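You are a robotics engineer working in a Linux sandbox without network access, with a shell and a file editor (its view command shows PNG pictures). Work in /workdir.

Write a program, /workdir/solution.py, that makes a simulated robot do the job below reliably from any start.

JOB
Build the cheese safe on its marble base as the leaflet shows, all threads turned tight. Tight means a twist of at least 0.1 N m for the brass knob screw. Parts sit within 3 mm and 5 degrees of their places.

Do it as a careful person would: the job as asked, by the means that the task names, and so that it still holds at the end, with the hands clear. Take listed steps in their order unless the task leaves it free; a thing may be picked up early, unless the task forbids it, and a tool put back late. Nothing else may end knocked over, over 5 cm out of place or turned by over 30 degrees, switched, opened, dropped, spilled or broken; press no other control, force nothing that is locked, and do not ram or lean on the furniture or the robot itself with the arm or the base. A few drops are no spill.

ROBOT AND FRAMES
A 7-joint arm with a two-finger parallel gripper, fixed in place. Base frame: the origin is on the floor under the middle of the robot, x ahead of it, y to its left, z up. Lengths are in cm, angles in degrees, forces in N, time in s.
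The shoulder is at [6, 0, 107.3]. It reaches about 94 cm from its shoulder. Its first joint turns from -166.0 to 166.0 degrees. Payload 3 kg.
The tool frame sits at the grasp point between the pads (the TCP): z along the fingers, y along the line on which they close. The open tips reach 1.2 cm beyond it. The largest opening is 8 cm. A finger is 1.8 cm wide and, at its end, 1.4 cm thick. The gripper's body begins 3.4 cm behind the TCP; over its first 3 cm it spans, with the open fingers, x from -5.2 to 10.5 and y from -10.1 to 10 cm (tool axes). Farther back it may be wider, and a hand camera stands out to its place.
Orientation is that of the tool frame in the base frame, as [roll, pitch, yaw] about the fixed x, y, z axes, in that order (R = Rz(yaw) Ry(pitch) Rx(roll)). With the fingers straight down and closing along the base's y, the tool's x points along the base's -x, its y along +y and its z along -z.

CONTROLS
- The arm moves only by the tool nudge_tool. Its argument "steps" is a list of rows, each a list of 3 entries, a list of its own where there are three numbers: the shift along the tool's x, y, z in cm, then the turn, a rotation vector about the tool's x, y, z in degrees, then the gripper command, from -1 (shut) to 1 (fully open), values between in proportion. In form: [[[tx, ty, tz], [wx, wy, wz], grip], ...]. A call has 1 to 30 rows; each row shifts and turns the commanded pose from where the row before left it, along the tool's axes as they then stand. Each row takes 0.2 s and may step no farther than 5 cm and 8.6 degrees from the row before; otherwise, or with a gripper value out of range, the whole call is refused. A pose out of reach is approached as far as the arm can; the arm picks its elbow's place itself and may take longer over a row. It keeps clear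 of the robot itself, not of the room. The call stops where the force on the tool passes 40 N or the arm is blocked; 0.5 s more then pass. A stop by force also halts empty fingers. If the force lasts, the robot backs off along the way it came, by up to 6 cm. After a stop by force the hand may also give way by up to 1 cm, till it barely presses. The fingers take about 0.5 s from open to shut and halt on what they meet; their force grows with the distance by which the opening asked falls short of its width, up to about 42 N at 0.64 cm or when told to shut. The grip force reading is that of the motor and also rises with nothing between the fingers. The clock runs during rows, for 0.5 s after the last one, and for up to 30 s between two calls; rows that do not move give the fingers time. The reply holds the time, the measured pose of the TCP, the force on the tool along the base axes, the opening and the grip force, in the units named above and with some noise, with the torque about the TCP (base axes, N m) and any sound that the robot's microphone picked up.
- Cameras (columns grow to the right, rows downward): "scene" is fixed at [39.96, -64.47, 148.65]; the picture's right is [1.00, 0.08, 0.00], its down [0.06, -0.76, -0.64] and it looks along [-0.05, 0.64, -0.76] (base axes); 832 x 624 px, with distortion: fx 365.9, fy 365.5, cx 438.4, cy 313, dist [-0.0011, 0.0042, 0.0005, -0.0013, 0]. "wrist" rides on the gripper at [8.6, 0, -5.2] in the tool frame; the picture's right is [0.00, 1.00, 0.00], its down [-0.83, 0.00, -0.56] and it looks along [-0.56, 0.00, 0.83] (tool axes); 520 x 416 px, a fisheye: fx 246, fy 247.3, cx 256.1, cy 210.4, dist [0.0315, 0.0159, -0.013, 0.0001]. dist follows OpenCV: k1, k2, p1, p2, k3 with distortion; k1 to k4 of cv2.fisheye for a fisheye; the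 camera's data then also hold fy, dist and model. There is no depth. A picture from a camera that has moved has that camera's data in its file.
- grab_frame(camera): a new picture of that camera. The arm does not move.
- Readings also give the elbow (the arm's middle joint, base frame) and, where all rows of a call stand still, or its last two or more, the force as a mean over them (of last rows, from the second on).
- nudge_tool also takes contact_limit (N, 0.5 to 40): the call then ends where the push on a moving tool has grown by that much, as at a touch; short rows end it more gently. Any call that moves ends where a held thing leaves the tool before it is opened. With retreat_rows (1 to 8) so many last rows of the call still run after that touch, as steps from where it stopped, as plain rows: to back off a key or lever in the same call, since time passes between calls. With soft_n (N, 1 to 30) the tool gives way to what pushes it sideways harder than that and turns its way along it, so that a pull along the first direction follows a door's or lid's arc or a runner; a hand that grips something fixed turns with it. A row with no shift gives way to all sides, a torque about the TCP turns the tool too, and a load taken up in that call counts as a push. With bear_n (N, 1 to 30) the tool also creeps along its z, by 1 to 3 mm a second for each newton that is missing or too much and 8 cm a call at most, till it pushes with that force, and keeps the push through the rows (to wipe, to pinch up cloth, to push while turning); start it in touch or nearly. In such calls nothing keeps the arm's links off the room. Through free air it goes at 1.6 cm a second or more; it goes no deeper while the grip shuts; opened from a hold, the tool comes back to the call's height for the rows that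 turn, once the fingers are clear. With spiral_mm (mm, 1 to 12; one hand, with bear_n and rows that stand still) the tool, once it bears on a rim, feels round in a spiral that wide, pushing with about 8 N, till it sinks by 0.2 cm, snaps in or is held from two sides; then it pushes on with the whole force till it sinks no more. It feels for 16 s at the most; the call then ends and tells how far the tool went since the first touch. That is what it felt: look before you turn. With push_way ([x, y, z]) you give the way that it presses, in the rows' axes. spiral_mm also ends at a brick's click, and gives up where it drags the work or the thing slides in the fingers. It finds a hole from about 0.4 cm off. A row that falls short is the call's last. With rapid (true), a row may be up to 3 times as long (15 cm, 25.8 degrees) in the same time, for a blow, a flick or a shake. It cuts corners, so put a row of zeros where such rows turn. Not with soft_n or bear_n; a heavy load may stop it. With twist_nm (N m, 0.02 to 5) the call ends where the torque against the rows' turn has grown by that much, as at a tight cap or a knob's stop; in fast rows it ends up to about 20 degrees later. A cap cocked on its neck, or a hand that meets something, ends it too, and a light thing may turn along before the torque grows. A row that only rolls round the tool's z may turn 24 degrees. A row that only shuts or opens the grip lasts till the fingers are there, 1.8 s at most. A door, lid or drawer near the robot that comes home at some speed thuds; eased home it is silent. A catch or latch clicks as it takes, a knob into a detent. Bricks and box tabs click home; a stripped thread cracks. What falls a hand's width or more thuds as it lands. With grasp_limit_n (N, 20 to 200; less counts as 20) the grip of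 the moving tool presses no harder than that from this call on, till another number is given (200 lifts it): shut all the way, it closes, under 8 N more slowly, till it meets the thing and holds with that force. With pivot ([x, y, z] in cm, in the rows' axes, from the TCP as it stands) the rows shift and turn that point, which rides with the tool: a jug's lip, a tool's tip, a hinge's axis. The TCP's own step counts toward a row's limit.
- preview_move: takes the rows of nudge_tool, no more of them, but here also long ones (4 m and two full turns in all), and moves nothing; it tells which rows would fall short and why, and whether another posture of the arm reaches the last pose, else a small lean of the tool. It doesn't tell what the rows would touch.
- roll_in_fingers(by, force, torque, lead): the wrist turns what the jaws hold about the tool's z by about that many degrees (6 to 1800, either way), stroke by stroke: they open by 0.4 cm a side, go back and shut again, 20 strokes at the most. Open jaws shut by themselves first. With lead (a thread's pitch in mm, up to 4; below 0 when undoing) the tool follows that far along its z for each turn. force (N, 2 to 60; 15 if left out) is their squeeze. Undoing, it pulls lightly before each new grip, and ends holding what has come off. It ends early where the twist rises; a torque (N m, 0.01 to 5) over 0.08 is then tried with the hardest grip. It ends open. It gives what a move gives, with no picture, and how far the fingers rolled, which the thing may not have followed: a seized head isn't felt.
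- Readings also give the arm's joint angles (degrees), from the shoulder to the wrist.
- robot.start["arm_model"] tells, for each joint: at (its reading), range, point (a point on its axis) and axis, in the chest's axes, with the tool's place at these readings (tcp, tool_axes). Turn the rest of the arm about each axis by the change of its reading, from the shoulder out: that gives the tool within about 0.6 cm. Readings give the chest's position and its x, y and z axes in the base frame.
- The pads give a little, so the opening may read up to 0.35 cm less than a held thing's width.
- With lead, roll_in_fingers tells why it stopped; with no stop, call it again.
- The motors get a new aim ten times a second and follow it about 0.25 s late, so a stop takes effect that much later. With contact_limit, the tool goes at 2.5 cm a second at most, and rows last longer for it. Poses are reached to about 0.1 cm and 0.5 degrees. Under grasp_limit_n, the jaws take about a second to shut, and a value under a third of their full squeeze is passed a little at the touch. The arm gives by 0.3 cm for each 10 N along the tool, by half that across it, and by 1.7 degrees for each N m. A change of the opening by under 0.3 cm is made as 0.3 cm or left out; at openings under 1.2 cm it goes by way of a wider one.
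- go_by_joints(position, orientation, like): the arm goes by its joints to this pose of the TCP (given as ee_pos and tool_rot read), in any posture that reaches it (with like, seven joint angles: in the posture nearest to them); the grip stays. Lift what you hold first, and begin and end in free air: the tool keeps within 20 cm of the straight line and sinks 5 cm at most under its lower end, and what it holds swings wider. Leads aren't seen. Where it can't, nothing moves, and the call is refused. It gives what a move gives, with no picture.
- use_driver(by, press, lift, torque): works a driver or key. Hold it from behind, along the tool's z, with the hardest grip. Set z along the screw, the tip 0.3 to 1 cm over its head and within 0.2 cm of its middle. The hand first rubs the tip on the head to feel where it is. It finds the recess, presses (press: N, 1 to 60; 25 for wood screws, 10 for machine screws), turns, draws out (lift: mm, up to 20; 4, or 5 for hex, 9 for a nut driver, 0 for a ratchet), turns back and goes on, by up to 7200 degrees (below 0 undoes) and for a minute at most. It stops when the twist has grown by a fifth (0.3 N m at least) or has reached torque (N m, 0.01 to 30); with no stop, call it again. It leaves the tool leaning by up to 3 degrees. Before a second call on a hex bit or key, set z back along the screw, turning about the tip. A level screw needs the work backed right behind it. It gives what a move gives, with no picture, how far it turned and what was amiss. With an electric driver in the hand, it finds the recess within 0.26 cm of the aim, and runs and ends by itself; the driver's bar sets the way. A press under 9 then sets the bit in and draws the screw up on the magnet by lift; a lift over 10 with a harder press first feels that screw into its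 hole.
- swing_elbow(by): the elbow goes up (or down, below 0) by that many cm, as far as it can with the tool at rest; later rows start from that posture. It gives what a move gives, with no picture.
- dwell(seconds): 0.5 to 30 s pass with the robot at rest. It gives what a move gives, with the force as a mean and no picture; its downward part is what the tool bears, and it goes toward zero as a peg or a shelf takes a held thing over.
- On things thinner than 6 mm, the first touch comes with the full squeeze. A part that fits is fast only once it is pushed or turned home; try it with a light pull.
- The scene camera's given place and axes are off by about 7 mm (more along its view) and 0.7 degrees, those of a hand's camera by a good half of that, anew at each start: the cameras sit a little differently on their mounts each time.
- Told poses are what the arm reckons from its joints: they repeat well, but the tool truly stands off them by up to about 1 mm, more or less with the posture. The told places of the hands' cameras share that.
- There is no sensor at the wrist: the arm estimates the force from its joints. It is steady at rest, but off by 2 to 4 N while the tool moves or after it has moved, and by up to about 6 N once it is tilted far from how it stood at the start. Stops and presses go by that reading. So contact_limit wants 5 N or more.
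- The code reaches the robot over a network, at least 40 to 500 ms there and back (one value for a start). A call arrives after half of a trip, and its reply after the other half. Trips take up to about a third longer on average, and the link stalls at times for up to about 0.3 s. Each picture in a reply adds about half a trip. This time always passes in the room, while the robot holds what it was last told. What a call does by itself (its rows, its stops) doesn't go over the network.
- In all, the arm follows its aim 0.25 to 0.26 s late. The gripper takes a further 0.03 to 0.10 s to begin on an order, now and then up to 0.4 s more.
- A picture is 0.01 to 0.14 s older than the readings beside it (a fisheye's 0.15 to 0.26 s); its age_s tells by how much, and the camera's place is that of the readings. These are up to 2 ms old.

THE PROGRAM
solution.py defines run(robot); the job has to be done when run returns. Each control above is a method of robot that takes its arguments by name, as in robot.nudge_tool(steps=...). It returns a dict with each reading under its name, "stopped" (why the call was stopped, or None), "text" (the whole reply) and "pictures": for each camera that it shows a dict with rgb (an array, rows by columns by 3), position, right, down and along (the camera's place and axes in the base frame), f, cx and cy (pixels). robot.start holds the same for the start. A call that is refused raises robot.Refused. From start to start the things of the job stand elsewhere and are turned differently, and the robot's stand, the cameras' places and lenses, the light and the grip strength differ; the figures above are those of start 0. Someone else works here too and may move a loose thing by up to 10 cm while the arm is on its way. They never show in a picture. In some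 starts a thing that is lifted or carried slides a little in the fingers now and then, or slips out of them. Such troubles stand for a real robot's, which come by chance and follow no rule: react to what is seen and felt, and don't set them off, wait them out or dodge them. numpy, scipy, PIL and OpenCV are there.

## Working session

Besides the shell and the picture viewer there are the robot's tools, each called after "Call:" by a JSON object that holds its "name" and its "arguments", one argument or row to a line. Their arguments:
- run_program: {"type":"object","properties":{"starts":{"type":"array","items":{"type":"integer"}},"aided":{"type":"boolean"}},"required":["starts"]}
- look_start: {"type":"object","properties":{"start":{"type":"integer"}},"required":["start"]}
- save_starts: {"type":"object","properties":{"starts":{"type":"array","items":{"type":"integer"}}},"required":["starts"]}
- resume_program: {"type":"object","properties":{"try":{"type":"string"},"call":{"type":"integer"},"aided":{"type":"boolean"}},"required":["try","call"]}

Start 0 reads:
clock: 0.0
ee_pos: [39.39, 27.32, 102.41]
tool_rot: [-180.0, 0.0, -180.0]
wrist_force: [0.0, 0.0, 0.0]
torque: [0.0, 0.0, 0.0]
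width: 8.0
grasp_force: 0.1
joint angles: [39.2, -16.6, 0.1, 144.2, 0.0, 52.5, 39.3]
elbow: [5.08, -0.69, 139.9]
chest position: [0.01, -0.01, 107.31]
chest axes: [[1.0, -0.0004, 0.0], [0.0004, 1.0, 0.0], [0.0, 0.0, 1.0]]
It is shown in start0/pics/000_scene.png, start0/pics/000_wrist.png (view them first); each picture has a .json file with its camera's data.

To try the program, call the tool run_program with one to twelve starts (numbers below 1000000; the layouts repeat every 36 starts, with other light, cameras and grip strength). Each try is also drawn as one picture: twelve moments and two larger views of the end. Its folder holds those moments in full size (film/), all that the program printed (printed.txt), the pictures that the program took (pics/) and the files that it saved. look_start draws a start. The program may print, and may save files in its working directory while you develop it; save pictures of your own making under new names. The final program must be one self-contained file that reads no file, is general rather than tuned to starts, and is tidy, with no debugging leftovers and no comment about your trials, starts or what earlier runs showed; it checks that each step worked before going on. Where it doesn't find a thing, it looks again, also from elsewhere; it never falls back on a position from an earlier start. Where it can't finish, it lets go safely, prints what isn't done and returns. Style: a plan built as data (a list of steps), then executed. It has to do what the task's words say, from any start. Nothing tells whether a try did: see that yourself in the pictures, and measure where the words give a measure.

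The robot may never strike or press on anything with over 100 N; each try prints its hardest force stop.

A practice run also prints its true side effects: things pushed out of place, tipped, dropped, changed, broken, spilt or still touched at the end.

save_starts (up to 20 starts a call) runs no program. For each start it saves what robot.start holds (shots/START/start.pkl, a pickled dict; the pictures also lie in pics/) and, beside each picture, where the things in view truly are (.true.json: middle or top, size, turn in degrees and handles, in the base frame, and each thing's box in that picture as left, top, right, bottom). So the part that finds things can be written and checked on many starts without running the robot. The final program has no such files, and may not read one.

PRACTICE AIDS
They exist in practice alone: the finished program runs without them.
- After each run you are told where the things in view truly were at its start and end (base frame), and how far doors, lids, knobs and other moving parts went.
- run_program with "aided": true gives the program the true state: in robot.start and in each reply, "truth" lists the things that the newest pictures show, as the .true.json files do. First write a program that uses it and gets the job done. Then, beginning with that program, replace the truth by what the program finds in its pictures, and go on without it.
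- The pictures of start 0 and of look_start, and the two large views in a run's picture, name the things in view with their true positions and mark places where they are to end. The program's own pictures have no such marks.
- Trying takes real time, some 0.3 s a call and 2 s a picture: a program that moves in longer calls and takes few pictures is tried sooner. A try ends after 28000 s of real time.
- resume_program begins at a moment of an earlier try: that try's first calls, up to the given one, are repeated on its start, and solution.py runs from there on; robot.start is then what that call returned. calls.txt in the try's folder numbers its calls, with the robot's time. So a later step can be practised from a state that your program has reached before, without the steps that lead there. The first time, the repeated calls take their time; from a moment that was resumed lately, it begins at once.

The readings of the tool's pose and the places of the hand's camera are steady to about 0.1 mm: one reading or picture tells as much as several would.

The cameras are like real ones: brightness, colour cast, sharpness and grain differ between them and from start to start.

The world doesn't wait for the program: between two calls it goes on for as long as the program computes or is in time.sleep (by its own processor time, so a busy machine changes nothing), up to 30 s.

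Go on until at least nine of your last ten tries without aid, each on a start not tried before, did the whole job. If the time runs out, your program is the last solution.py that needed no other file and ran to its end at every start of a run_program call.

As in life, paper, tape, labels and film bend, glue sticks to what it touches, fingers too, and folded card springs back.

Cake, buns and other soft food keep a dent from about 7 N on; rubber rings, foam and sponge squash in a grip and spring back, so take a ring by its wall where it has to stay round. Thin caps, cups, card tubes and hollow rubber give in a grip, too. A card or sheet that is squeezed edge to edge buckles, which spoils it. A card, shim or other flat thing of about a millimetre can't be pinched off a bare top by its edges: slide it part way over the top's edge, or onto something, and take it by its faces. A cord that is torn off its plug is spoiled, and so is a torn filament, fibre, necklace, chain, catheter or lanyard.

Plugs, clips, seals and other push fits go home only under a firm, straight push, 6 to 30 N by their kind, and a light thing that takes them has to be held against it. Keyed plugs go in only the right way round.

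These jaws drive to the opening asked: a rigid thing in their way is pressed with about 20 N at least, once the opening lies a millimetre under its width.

```bash
cd /workdir; ls -laR . | head -50; cat start0/pics/*.json; nproc; python3 -c "import cv2, scipy, numpy; print(cv2.__version__, scipy.__version__, numpy.__version__)"
```

```text
.:
total 16
drwxr-xr-x  4 agent agent 4096 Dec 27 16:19 .
drwxr-xr-x 22 root  root  4096 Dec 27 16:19 ..
drwxr-xr-x  2 agent agent 4096 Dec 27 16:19 pics
drwxr-xr-x  3 agent agent 4096 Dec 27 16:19 start0

./pics:
total 8
drwxr-xr-x 2 agent agent 4096 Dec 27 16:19 .
drwxr-xr-x 4 agent agent 4096 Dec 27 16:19 ..

./start0:
total 12
drwxr-xr-x 3 agent agent 4096 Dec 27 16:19 .
drwxr-xr-x 4 agent agent 4096 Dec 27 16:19 ..
drwxr-xr-x 2 agent agent 4096 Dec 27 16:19 pics

./start0/pics:
total 1140
drwxr-xr-x 2 agent agent   4096 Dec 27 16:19 .
drwxr-xr-x 3 agent agent   4096 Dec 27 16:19 ..
-rw-r--r-- 1 agent agent    274 Jan  1  1970 000_scene.json
-rw-r--r-- 1 agent agent 848648 Jan  1  1970 000_scene.png
-rw-r--r-- 1 agent agent    269 Jan  1  1970 000_wrist.json
-rw-r--r-- 1 agent agent 295837 Jan  1  1970 000_wrist.png
{"position": [39.96, -64.47, 148.65], "right": [0.9966, 0.0819, 0.0], "down": [0.0626, -0.762, -0.6445], "along": [-0.0528, 0.6424, -0.7646], "f": 365.9, "cx": 438.4, "cy": 313.0, "fy": 365.5, "dist": [-0.0011, 0.0042, 0.0005, -0.0013, 0], "model": "radial", "age_s": 0.042}{"position": [30.75, 27.41, 107.66], "right": [0.0011, 1.0, 0.0004], "down": [0.8273, -0.0011, 0.5618], "along": [0.5618, -0.0003, -0.8273], "f": 246.0, "cx": 256.1, "cy": 210.4, "fy": 247.3, "dist": [0.0315, 0.0159, -0.013, 0.0001], "model": "fisheye", "age_s": 0.226}2
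4.12.0 1.16.1 2.3.5
```

View /workdir/start0/pics/000_scene.png

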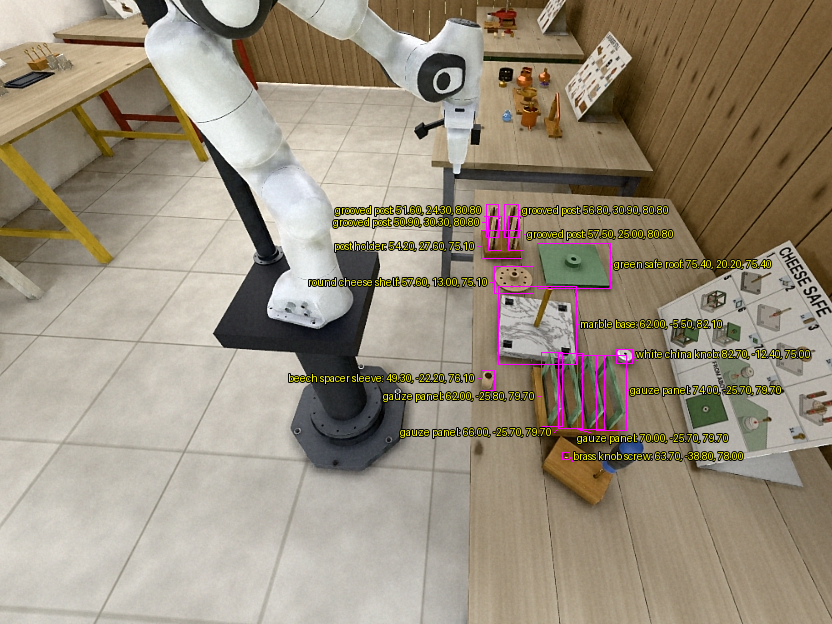

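View /workdir/start0/pics/000_wrist.png

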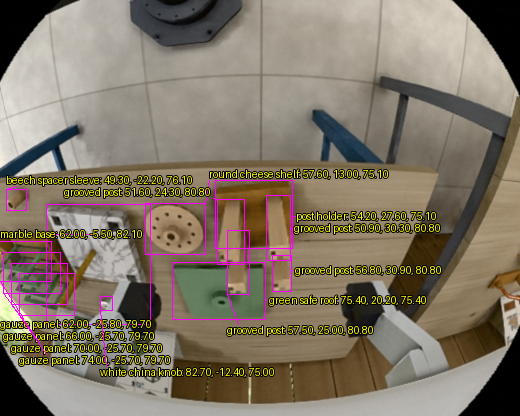

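Call:
{"name": "save_starts", "arguments": {
  "starts": [0,1,2,3,4,5,6,7,8,9,10,11,12,13,14,15,16,17,18,19]
}}

```text
shots/0: start.pkl, pics/000_scene.true.json, pics/000_wrist.true.json
shots/1: start.pkl, pics/000_scene.true.json, pics/000_wrist.true.json
shots/2: start.pkl, pics/000_scene.true.json, pics/000_wrist.true.json
shots/3: start.pkl, pics/000_scene.true.json, pics/000_wrist.true.json
shots/4: start.pkl, pics/000_scene.true.json, pics/000_wrist.true.json
shots/5: start.pkl, pics/000_scene.true.json, pics/000_wrist.true.json
shots/6: start.pkl, pics/000_scene.true.json, pics/000_wrist.true.json
shots/7: start.pkl, pics/000_scene.true.json, pics/000_wrist.true.json
shots/8: start.pkl, pics/000_scene.true.json, pics/000_wrist.true.json
shots/9: start.pkl, pics/000_scene.true.json, pics/000_wrist.true.json
shots/10: start.pkl, pics/000_scene.true.json, pics/000_wrist.true.json
shots/11: start.pkl, pics/000_scene.true.json, pics/000_wrist.true.json
shots/12: start.pkl, pics/000_scene.true.json, pics/000_wrist.true.json
shots/13: start.pkl, pics/000_scene.true.json, pics/000_wrist.true.json
shots/14: start.pkl, pics/000_scene.true.json, pics/000_wrist.true.json
shots/15: start.pkl, pics/000_scene.true.json, pics/000_wrist.true.json
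shots/16: start.pkl, pics/000_scene.true.json, pics/000_wrist.true.json
shots/17: start.pkl, pics/000_scene.true.json, pics/000_wrist.true.json
shots/18: start.pkl, pics/000_scene.true.json, pics/000_wrist.true.json
shots/19: start.pkl, pics/000_scene.true.json, pics/000_wrist.true.json
```

Call:
{"name": "look_start", "arguments": {
  "start": 1
}}

```text
clock: 0.0
ee_pos: [41.27, 25.5, 98.84]
tool_rot: [180.0, 0.0, 180.0]
wrist_force: [0.0, 0.0, 0.0]
torque: [0.0, 0.0, 0.0]
width: 7.99
grasp_force: 0.1
joint angles: [35.3, -12.6, 0.6, 146.0, 0.2, 46.6, 35.8]
elbow: [6.9, 0.7, 139.89]
chest position: [0.0, -0.02, 107.29]
chest axes: [[1.0, 0.0002, 0.0], [-0.0002, 1.0, 0.0], [0.0, 0.0, 1.0]]
pictures: runs/002_start1/pics/000_scene.png, runs/002_start1/pics/000_wrist.png
```

```bash
cd /workdir; ls -R shots/0 runs; cat shots/0/pics/000_scene.true.json; echo; cat shots/0/pics/000_wrist.true.json; python3 -c "
import pickle
d=pickle.load(open('shots/0/start.pkl','rb'))
for k,v in d.items():
    if k=='pictures':
        for c,p in v.items(): print(c,{kk:(vv if kk!='rgb' else vv.shape) for kk,vv in p.items()})
    else: print(k,v)
"
```

```text
runs:
002_start1

runs/002_start1:
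pics

runs/002_start1/pics:
000_scene.json
000_scene.png
000_wrist.json
000_wrist.png

shots/0:
pics
start.pkl

shots/0/pics:
000_scene.json
000_scene.png
000_scene.true.json
000_wrist.json
000_wrist.png
000_wrist.true.json
{"time_s": 0.0, "things": [{"name": "marble base", "centre": [62.0, -5.5, 82.1], "size": [18.4, 18.4, 16.2], "yaw": -95.0, "tilt": 0, "foot_top_z": [74.0, 90.1], "box": [498, 286, 576, 364]}, {"name": "beech spacer sleeve", "centre": [49.3, -22.2, 76.1], "size": [2.4, 2.4, 4.2], "yaw": 12.0, "tilt": 0, "foot_top_z": [74.0, 78.2], "box": [481, 370, 494, 390]}, {"name": "round cheese shelf", "centre": [57.6, 13.0, 75.1], "size": [10.8, 10.8, 2.2], "yaw": -101.0, "tilt": 0, "foot_top_z": [74.0, 76.2], "box": [494, 266, 533, 293]}, {"name": "grooved post", "centre": [50.9, 30.3, 80.8], "size": [2.2, 2.2, 12.0], "yaw": -84.0, "tilt": 0, "foot_top_z": [74.8, 86.8], "box": [486, 204, 498, 237]}, {"name": "grooved post", "centre": [51.6, 24.3, 80.8], "size": [2.2, 2.2, 12.0], "yaw": -84.0, "tilt": 0, "foot_top_z": [74.8, 86.8], "box": [488, 216, 501, 250]}, {"name": "grooved post", "centre": [57.5, 25.0, 80.8], "size": [2.2, 2.2, 12.0], "yaw": -84.0, "tilt": 0, "foot_top_z": [74.8, 86.8], "box": [508, 216, 523, 250]}, {"name": "grooved post", "centre": [56.8, 30.9, 80.8], "size": [2.2, 2.2, 12.0], "yaw": -84.0, "tilt": 0, "foot_top_z": [74.8, 86.8], "box": [504, 204, 518, 237]}, {"name": "gauze panel", "centre": [62.0, -25.8, 79.7], "size": [12.9, 0.6, 9.9], "yaw": -90.0, "tilt": 0, "foot_top_z": [74.8, 84.7], "box": [541, 352, 562, 426]}, {"name": "gauze panel", "centre": [66.0, -25.7, 79.7], "size": [12.9, 0.6, 9.9], "yaw": -90.0, "tilt": 0, "foot_top_z": [74.8, 84.7], "box": [558, 353, 582, 428]}, {"name": "gauze panel", "centre": [70.0, -25.7, 79.7], "size":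 [12.9, 0.6, 9.9], "yaw": -90.0, "tilt": 0, "foot_top_z": [74.8, 84.7], "box": [577, 355, 604, 429]}, {"name": "gauze panel", "centre": [74.0, -25.7, 79.7], "size": [12.9, 0.6, 9.9], "yaw": -90.0, "tilt": 0, "foot_top_z": [74.8, 84.7], "box": [596, 355, 626, 430]}, {"name": "green safe roof", "centre": [75.4, 20.2, 75.4], "size": [18.0, 18.0, 2.8], "yaw": 2.0, "tilt": 0, "foot_top_z": [74.0, 76.8], "box": [537, 243, 610, 288]}, {"name": "white china knob", "centre": [82.7, -12.4, 75.0], "size": [3.4, 3.4, 2.0], "yaw": 5.0, "tilt": 0, "foot_top_z": [74.0, 76.0], "box": [616, 349, 632, 363]}, {"name": "brass knob screw", "centre": [63.7, -38.8, 78.0], "size": [1.1, 1.1, 1.7], "yaw": -125.0, "tilt": 0, "foot_top_z": [77.2, 78.9], "box": [562, 452, 569, 459]}, {"name": "post holder", "centre": [54.2, 27.6, 75.1], "size": [11.0, 11.0, 2.2], "yaw": -84.0, "tilt": 0, "foot_top_z": [74.0, 76.2], "box": [481, 230, 521, 258]}]}
{"time_s": 0.0, "things": [{"name": "marble base", "centre": [62.0, -5.5, 82.1], "size": [18.4, 18.4, 16.2], "yaw": -95.0, "tilt": 0, "foot_top_z": [74.0, 90.1], "box": [46, 204, 150, 324]}, {"name": "beech spacer sleeve", "centre": [49.3, -22.2, 76.1], "size": [2.4, 2.4, 4.2], "yaw": 12.0, "tilt": 0, "foot_top_z": [74.0, 78.2], "box": [6, 189, 26, 210]}, {"name": "round cheese shelf", "centre": [57.6, 13.0, 75.1], "size": [10.8, 10.8, 2.2], "yaw": -101.0, "tilt": 0, "foot_top_z": [74.0, 76.2], "box": [145, 203, 205, 254]}, {"name": "grooved post", "centre": [50.9, 30.3, 80.8], "size": [2.2, 2.2, 12.0], "yaw": -84.0, "tilt": 0, "foot_top_z": [74.8, 86.8], "box": [266, 195, 290, 260]}, {"name": "grooved post", "centre": [51.6, 24.3, 80.8], "size": [2.2, 2.2, 12.0], "yaw": -84.0, "tilt": 0, "foot_top_z": [74.8, 86.8], "box": [217, 199, 244, 264]}, {"name": "grooved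 post", "centre": [57.5, 25.0, 80.8], "size": [2.2, 2.2, 12.0], "yaw": -84.0, "tilt": 0, "foot_top_z": [74.8, 86.8], "box": [227, 230, 249, 294]}, {"name": "grooved post", "centre": [56.8, 30.9, 80.8], "size": [2.2, 2.2, 12.0], "yaw": -84.0, "tilt": 0, "foot_top_z": [74.8, 86.8], "box": [272, 255, 291, 291]}, {"name": "gauze panel", "centre": [62.0, -25.8, 79.7], "size": [12.9, 0.6, 9.9], "yaw": -90.0, "tilt": 0, "foot_top_z": [74.8, 84.7], "box": [-5, 241, 51, 281]}, {"name": "gauze panel", "centre": [66.0, -25.7, 79.7], "size": [12.9, 0.6, 9.9], "yaw": -90.0, "tilt": 0, "foot_top_z": [74.8, 84.7], "box": [3, 252, 60, 293]}, {"name": "gauze panel", "centre": [70.0, -25.7, 79.7], "size": [12.9, 0.6, 9.9], "yaw": -90.0, "tilt": 0, "foot_top_z": [74.8, 84.7], "box": [11, 263, 67, 304]}, {"name": "gauze panel", "centre": [74.0, -25.7, 79.7], "size": [12.9, 0.6, 9.9], "yaw": -90.0, "tilt": 0, "foot_top_z": [74.8, 84.7], "box": [19, 273, 74, 315]}, {"name": "green safe roof", "centre": [75.4, 20.2, 75.4], "size": [18.0, 18.0, 2.8], "yaw": 2.0, "tilt": 0, "foot_top_z": [74.0, 76.8], "box": [172, 262, 265, 319]}, {"name": "white china knob", "centre": [82.7, -12.4, 75.0], "size": [3.4, 3.4, 2.0], "yaw": 5.0, "tilt": 0, "foot_top_z": [74.0, 76.0], "box": [100, 296, 112, 310]}, {"name": "brass knob screw", "centre": [63.7, -38.8, 78.0], "size": [1.1, 1.1, 1.7], "yaw": -125.0, "tilt": 0, "foot_top_z": [77.2, 78.9]}, {"name": "post holder", "centre": [54.2, 27.6, 75.1], "size": [11.0, 11.0, 2.2], "yaw": -84.0, "tilt": 0, "foot_top_z": [74.0, 76.2], "box": [215, 180, 292, 248]}]}stopped None
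text clock: 0.0
ee_pos: [39.39, 27.32, 102.41]
tool_rot: [-180.0, 0.0, -180.0]
wrist_force: [0.0, 0.0, 0.0]
torque: [0.0, 0.0, 0.0]
width: 8.0
grasp_force: 0.1
joint angles: [39.2, -16.6, 0.1, 144.2, 0.0, 52.5, 39.3]
elbow: [5.08, -0.69, 139.9]
chest position: [0.01, -0.01, 107.31]
chest axes: [[1.0, -0.0004, 0.0], [0.0004, 1.0, 0.0], [0.0, 0.0, 1.0]]
clock 0.0
ee_pos [39.39, 27.32, 102.41]
tool_rot [-180.0, 0.0, -180.0]
wrist_force [0.0, 0.0, 0.0]
torque [0.0, 0.0, 0.0]
width 8.0
grasp_force 0.1
joint angles [39.2, -16.6, 0.1, 144.2, 0.0, 52.5, 39.3]
elbow [5.08, -0.69, 139.9]
chest position [0.01, -0.01, 107.31]
chest axes [[1.0, -0.0004, 0.0], [0.0004, 1.0, 0.0], [0.0, 0.0, 1.0]]
scene {'position': array([ 39.96, -64.47, 148.65]), 'right': array([0.9966, 0.0819, 0.    ]), 'down': array([ 0.0626, -0.762 , -0.6445]), 'along': array([-0.0528,  0.6424, -0.7646]), 'f': 365.9, 'cx': 438.4, 'cy': 313.0, 'fy': 365.5, 'dist': array([-0.0011,  0.0042,  0.0005, -0.0013,  0.    ]), 'model': 'radial', 'age_s': 0.042, 'rgb': (624, 832, 3)}
wrist {'position': array([ 30.75,  27.41, 107.66]), 'right': array([1.1e-03, 1.0e+00, 4.0e-04]), 'down': array([ 0.8273, -0.0011,  0.5618]), 'along': array([ 5.618e-01, -3.000e-04, -8.273e-01]), 'f': 246.0, 'cx': 256.1, 'cy': 210.4, 'fy': 247.3, 'dist': array([ 0.0315,  0.0159, -0.013 ,  0.0001]), 'model': 'fisheye', 'age_s': 0.226, 'rgb': (416, 520, 3)}
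arm_model {'at': [39.17, -16.64, 0.13, 144.16, 0.04, 52.48, 39.29], 'range': [[-164.0, 164.0], [-99.0, 99.0], [-164.0, 164.0], [6.0, 174.0], [-164.0, 164.0], [-33.0, 179.0], [-209.0, 119.0]], 'point': [[6.0, 0.0, 0.0], [6.0, 0.0, 0.0], [-1.02, -5.72, 30.28], [5.1, -0.71, 32.64], [32.57, 21.75, 15.8], [32.57, 21.75, 15.8], [39.38, 27.32, 5.1]], 'axis': [[0.0, 0.0, 1.0], [-0.6316, 0.7753, 0.0], [-0.222, -0.1809, 0.9581], [-0.6333, 0.7739, -0.0006], [0.6141, 0.502, -0.609], [-0.6329, 0.7742, -0.0001], [0.0001, 0.0, -1.0]], 'slides': [False, False, False, False, False, False, False], 'tcp': [39.38, 27.32, -4.9], 'tool_axes': [[-1.0, 0.0004, -0.0001], [0.0004, 1.0, 0.0], [0.0001, 0.0, -1.0]]}
```

View /workdir/runs/002_start1/pics/000_scene.png

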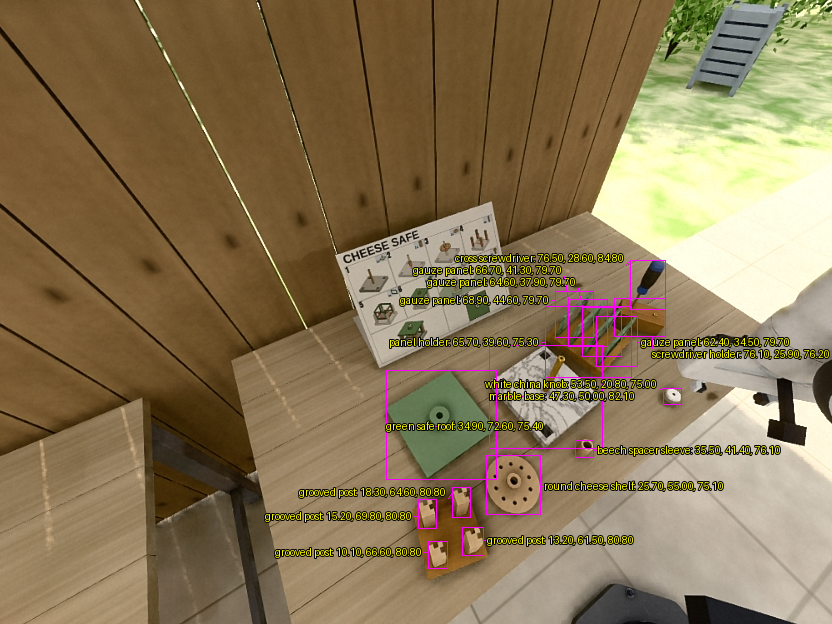

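Call:
{"name": "save_starts", "arguments": {
  "starts": [20,21,22,23,24,25,26,27,28,29,30,31,32,33,34,35]
}}

```text
shots/20: start.pkl, pics/000_scene.true.json, pics/000_wrist.true.json
shots/21: start.pkl, pics/000_scene.true.json, pics/000_wrist.true.json
shots/22: start.pkl, pics/000_scene.true.json, pics/000_wrist.true.json
shots/23: start.pkl, pics/000_scene.true.json, pics/000_wrist.true.json
shots/24: start.pkl, pics/000_scene.true.json, pics/000_wrist.true.json
shots/25: start.pkl, pics/000_scene.true.json, pics/000_wrist.true.json
shots/26: start.pkl, pics/000_scene.true.json, pics/000_wrist.true.json
shots/27: start.pkl, pics/000_scene.true.json, pics/000_wrist.true.json
shots/28: start.pkl, pics/000_scene.true.json, pics/000_wrist.true.json
shots/29: start.pkl, pics/000_scene.true.json, pics/000_wrist.true.json
shots/30: start.pkl, pics/000_scene.true.json, pics/000_wrist.true.json
shots/31: start.pkl, pics/000_scene.true.json, pics/000_wrist.true.json
shots/32: start.pkl, pics/000_scene.true.json, pics/000_wrist.true.json
shots/33: start.pkl, pics/000_scene.true.json, pics/000_wrist.true.json
shots/34: start.pkl, pics/000_scene.true.json, pics/000_wrist.true.json
shots/35: start.pkl, pics/000_scene.true.json, pics/000_wrist.true.json
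```

```bash
cd /workdir; mkdir -p dev view; cat > dev/mont.py <<'E'
import pickle,sys,numpy as np,cv2
from PIL import Image
for k in range(3):
    ims=[]
    for s in range(k*12,k*12+12):
        d=pickle.load(open(f'shots/{s}/start.pkl','rb'))
        im=cv2.resize(d['pictures']['scene']['rgb'],(520,390),interpolation=cv2.INTER_AREA).copy()
        cv2.putText(im,str(s),(5,25),0,0.9,(255,0,0),2)
        ims.append(im)
    Image.fromarray(np.vstack([np.hstack(ims[i*3:i*3+3]) for i in range(4)])).save(f'view/m{k}.png')
E
sleep 5; python3 dev/mont.py; python3 - <<'E'
import json,pickle,numpy as np
for s in range(36):
    d=pickle.load(open(f'/workdir/shots/{s}/start.pkl','rb'))
    T={}
    for c in ('scene','wrist'):
        for t in json.load(open(f'/workdir/shots/{s}/pics/000_{c}.true.json'))['things']:
            T[(t['name'],tuple(t['centre']))]=t
    b=[t for t in T.values() if t['name']=='marble base']
    print(s,d['ee_pos'],d['tool_rot'],d['chest position'],d['pictures']['scene']['position'],d['pictures']['scene']['rgb'].shape,d['pictures']['scene']['f'],len(T),b[0]['centre'] if b else None,b[0]['yaw'] if b else None)
E
```

```text
0 [39.39, 27.32, 102.41] [-180.0, 0.0, -180.0] [0.01, -0.01, 107.31] [ 39.96 -64.47 148.65] (624, 832, 3) 365.9 15 [62.0, -5.5, 82.1] -95.0
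1 [41.27, 25.5, 98.84] [180.0, 0.0, 180.0] [0.0, -0.02, 107.29] [  5.5   65.13 148.65] (624, 832, 3) 336.4 16 [47.3, 50.0, 82.1] -41.0
2 [43.79, 32.12, 105.51] [180.0, 0.0, -180.0] [0.01, -0.0, 107.3] [  5.39  64.82 132.58] (624, 832, 3) 293.7 16 [46.0, 51.3, 82.1] -137.0
3 [44.72, 17.14, 103.93] [-179.9, 0.1, -179.9] [-0.01, -0.0, 107.29] [ 22.18  64.74 148.52] (624, 832, 3) 358.0 16 [48.4, 55.5, 82.1] -49.0
4 [22.48, 50.51, 106.01] [180.0, 0.0, 180.0] [0.0, 0.01, 107.3] [ 39.91  64.7  148.52] (624, 832, 3) 419.5 15 [48.5, 50.1, 82.1] -44.0
5 [43.1, 7.16, 99.17] [-180.0, 0.0, 180.0] [-0.01, -0.0, 107.29] [  5.31  64.73 148.57] (624, 832, 3) 411.4 16 [46.7, 45.5, 82.1] -50.0
6 [24.39, 36.01, 100.34] [-179.9, 0.0, -179.8] [0.03, -0.0, 107.3] [ 39.93  49.85 132.48] (624, 832, 3) 359.8 16 [39.6, 39.6, 82.1] -45.0
7 [48.23, 23.15, 109.22] [180.0, 0.0, 180.0] [-0.01, -0.02, 107.29] [ 39.93  49.97 148.46] (624, 832, 3) 407.5 16 [48.7, 55.9, 82.1] -45.0
8 [28.92, 45.47, 100.31] [-180.0, 0.0, -180.0] [-0.02, 0.0, 107.29] [ 40.29 -64.45 148.74] (624, 832, 3) 438.3 14 [50.2, 36.1, 82.1] -45.0
9 [16.25, 41.84, 108.14] [179.9, 0.0, 180.0] [0.0, 0.0, 107.3] [ 39.87  49.81 148.49] (624, 832, 3) 399.5 15 [49.4, 35.8, 82.1] -49.0
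10 [1.93, 52.88, 99.76] [-180.0, 0.0, 180.0] [0.01, 0.01, 107.29] [ 21.89  64.63 132.55] (624, 832, 3) 356.6 15 [42.7, 42.7, 82.1] 129.0
11 [16.04, 43.92, 108.0] [-180.0, 0.0, -180.0] [-0.0, -0.0, 107.31] [  5.24  64.59 132.61] (624, 832, 3) 348.0 14 [52.1, 52.4, 82.1] -50.0
12 [10.89, 45.84, 105.45] [179.8, 0.0, 179.8] [-0.0, 0.0, 107.3] [ 39.74  64.72 148.56] (624, 832, 3) 325.1 15 [44.5, 50.3, 82.1] -51.0
13 [29.32, 41.09, 104.91] [-180.0, -0.1, 179.9] [0.01, -0.01, 107.31] [ 22.41  64.9  132.58] (624, 832, 3) 287.7 14 [52.2, 50.9, 82.1] -49.0
14 [30.81, 42.16, 100.45] [180.0, 0.0, -179.9] [-0.01, 0.0, 107.3] [ 39.78  64.71 132.54] (624, 832, 3) 370.8 16 [40.4, 54.5, 82.1] 141.0
15 [11.14, 48.03, 106.69] [-180.0, -0.1, -180.0] [-0.02, -0.01, 107.29] [ 39.76 -49.41 148.76] (624, 832, 3) 433.5 15 [47.6, 46.4, 82.1] 138.0
16 [33.56, 44.82, 105.36] [180.0, 0.0, -180.0] [0.01, -0.01, 107.31] [ 39.84 -49.37 148.78] (624, 832, 3) 451.3 16 [46.8, 45.4, 82.1] 136.0
17 [1.26, 39.16, 106.6] [179.9, 0.0, -180.0] [-0.01, 0.01, 107.31] [ 39.79  49.81 148.51] (624, 832, 3) 346.8 15 [49.6, 42.5, 82.1] -36.0
18 [44.46, 3.95, 109.19] [180.0, 0.0, 180.0] [0.03, -0.0, 107.29] [ 22.    64.54 148.6 ] (624, 832, 3) 311.4 15 [51.4, 43.0, 82.1] -44.0
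19 [43.64, 1.15, 106.4] [180.0, 0.0, 179.9] [0.0, -0.0, 107.29] [ 22.45  64.75 148.63] (624, 832, 3) 291.4 16 [47.0, 33.5, 82.1] -40.0
20 [40.24, 8.09, 106.8] [179.8, -0.1, 179.9] [-0.01, 0.01, 107.29] [ 39.81  64.69 148.54] (624, 832, 3) 406.8 15 [42.0, 55.8, 82.1] -46.0
21 [6.4, 45.3, 107.06] [180.0, 0.0, 180.0] [-0.01, 0.02, 107.31] [ 39.78  49.85 148.51] (624, 832, 3) 404.2 15 [39.8, 40.4, 82.1] -50.0
22 [35.54, 43.3, 102.4] [180.0, 0.0, 180.0] [0.0, -0.0, 107.29] [ 21.95 -49.25 148.95] (624, 832, 3) 339.8 16 [46.7, 39.6, 82.1] -45.0
23 [-6.33, 48.13, 106.15] [179.9, -0.1, 179.9] [0.0, 0.01, 107.31] [ 39.66  64.69 132.59] (624, 832, 3) 287.7 15 [41.1, 56.9, 82.1] -45.0
24 [39.66, 10.65, 107.76] [-180.0, 0.1, -180.0] [0.0, 0.0, 107.3] [  5.48  64.7  132.68] (624, 832, 3) 364.2 15 [55.3, 47.2, 82.1] 131.0
25 [14.2, 51.3, 104.91] [-179.9, 0.0, -179.9] [0.01, 0.0, 107.31] [ 39.71 -64.32 148.92] (624, 832, 3) 378.7 15 [44.1, 38.4, 82.1] -51.0
26 [7.85, 44.31, 108.04] [-180.0, 0.0, 180.0] [-0.01, 0.01, 107.32] [ 22.03  49.84 148.47] (624, 832, 3) 389.6 15 [48.9, 49.2, 82.1] -59.0
27 [17.67, 42.04, 98.72] [179.9, 0.0, -180.0] [-0.01, 0.01, 107.3] [ 39.88  64.72 132.51] (624, 832, 3) 399.1 15 [38.1, 36.2, 82.1] -133.0
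28 [43.11, 27.34, 100.5] [-180.0, 0.0, 180.0] [-0.0, 0.01, 107.3] [ 22.02 -49.28 132.9 ] (624, 832, 3) 441.0 16 [45.3, 44.2, 82.1] -44.0
29 [5.53, 46.95, 107.86] [-180.0, 0.0, -179.9] [0.01, 0.01, 107.28] [ 39.86  64.89 148.48] (624, 832, 3) 293.0 15 [55.0, 62.2, 82.1] -38.0
30 [25.28, 49.4, 106.92] [180.0, 0.0, -180.0] [0.02, -0.03, 107.3] [ 39.98  64.72 132.5 ] (624, 832, 3) 342.3 16 [37.5, 51.8, 82.1] -51.0
31 [47.87, 7.9, 108.14] [180.0, 0.0, 180.0] [0.01, 0.01, 107.3] [ 21.89  64.61 148.57] (624, 832, 3) 332.6 16 [49.5, 43.1, 82.1] -50.0
32 [39.72, 39.46, 101.93] [-180.0, 0.0, -180.0] [0.0, 0.01, 107.31] [ 40.01 -49.39 132.73] (624, 832, 3) 374.7 16 [39.7, 37.9, 82.1] -42.0
33 [35.95, 15.01, 103.89] [-180.0, 0.0, 180.0] [-0.01, 0.0, 107.3] [  5.25  64.66 148.57] (624, 832, 3) 428.5 14 [56.7, 50.8, 82.1] -44.0
34 [33.41, 39.06, 100.61] [180.0, 0.0, 180.0] [-0.02, -0.02, 107.29] [ 40.18 -64.45 148.7 ] (624, 832, 3) 445.4 15 [39.7, 45.3, 82.1] -48.0
35 [5.61, 41.04, 103.86] [180.0, 0.0, 179.9] [-0.01, 0.0, 107.31] [ 21.96  64.83 132.48] (624, 832, 3) 287.7 15 [41.3, 55.0, 82.1] -33.0
```

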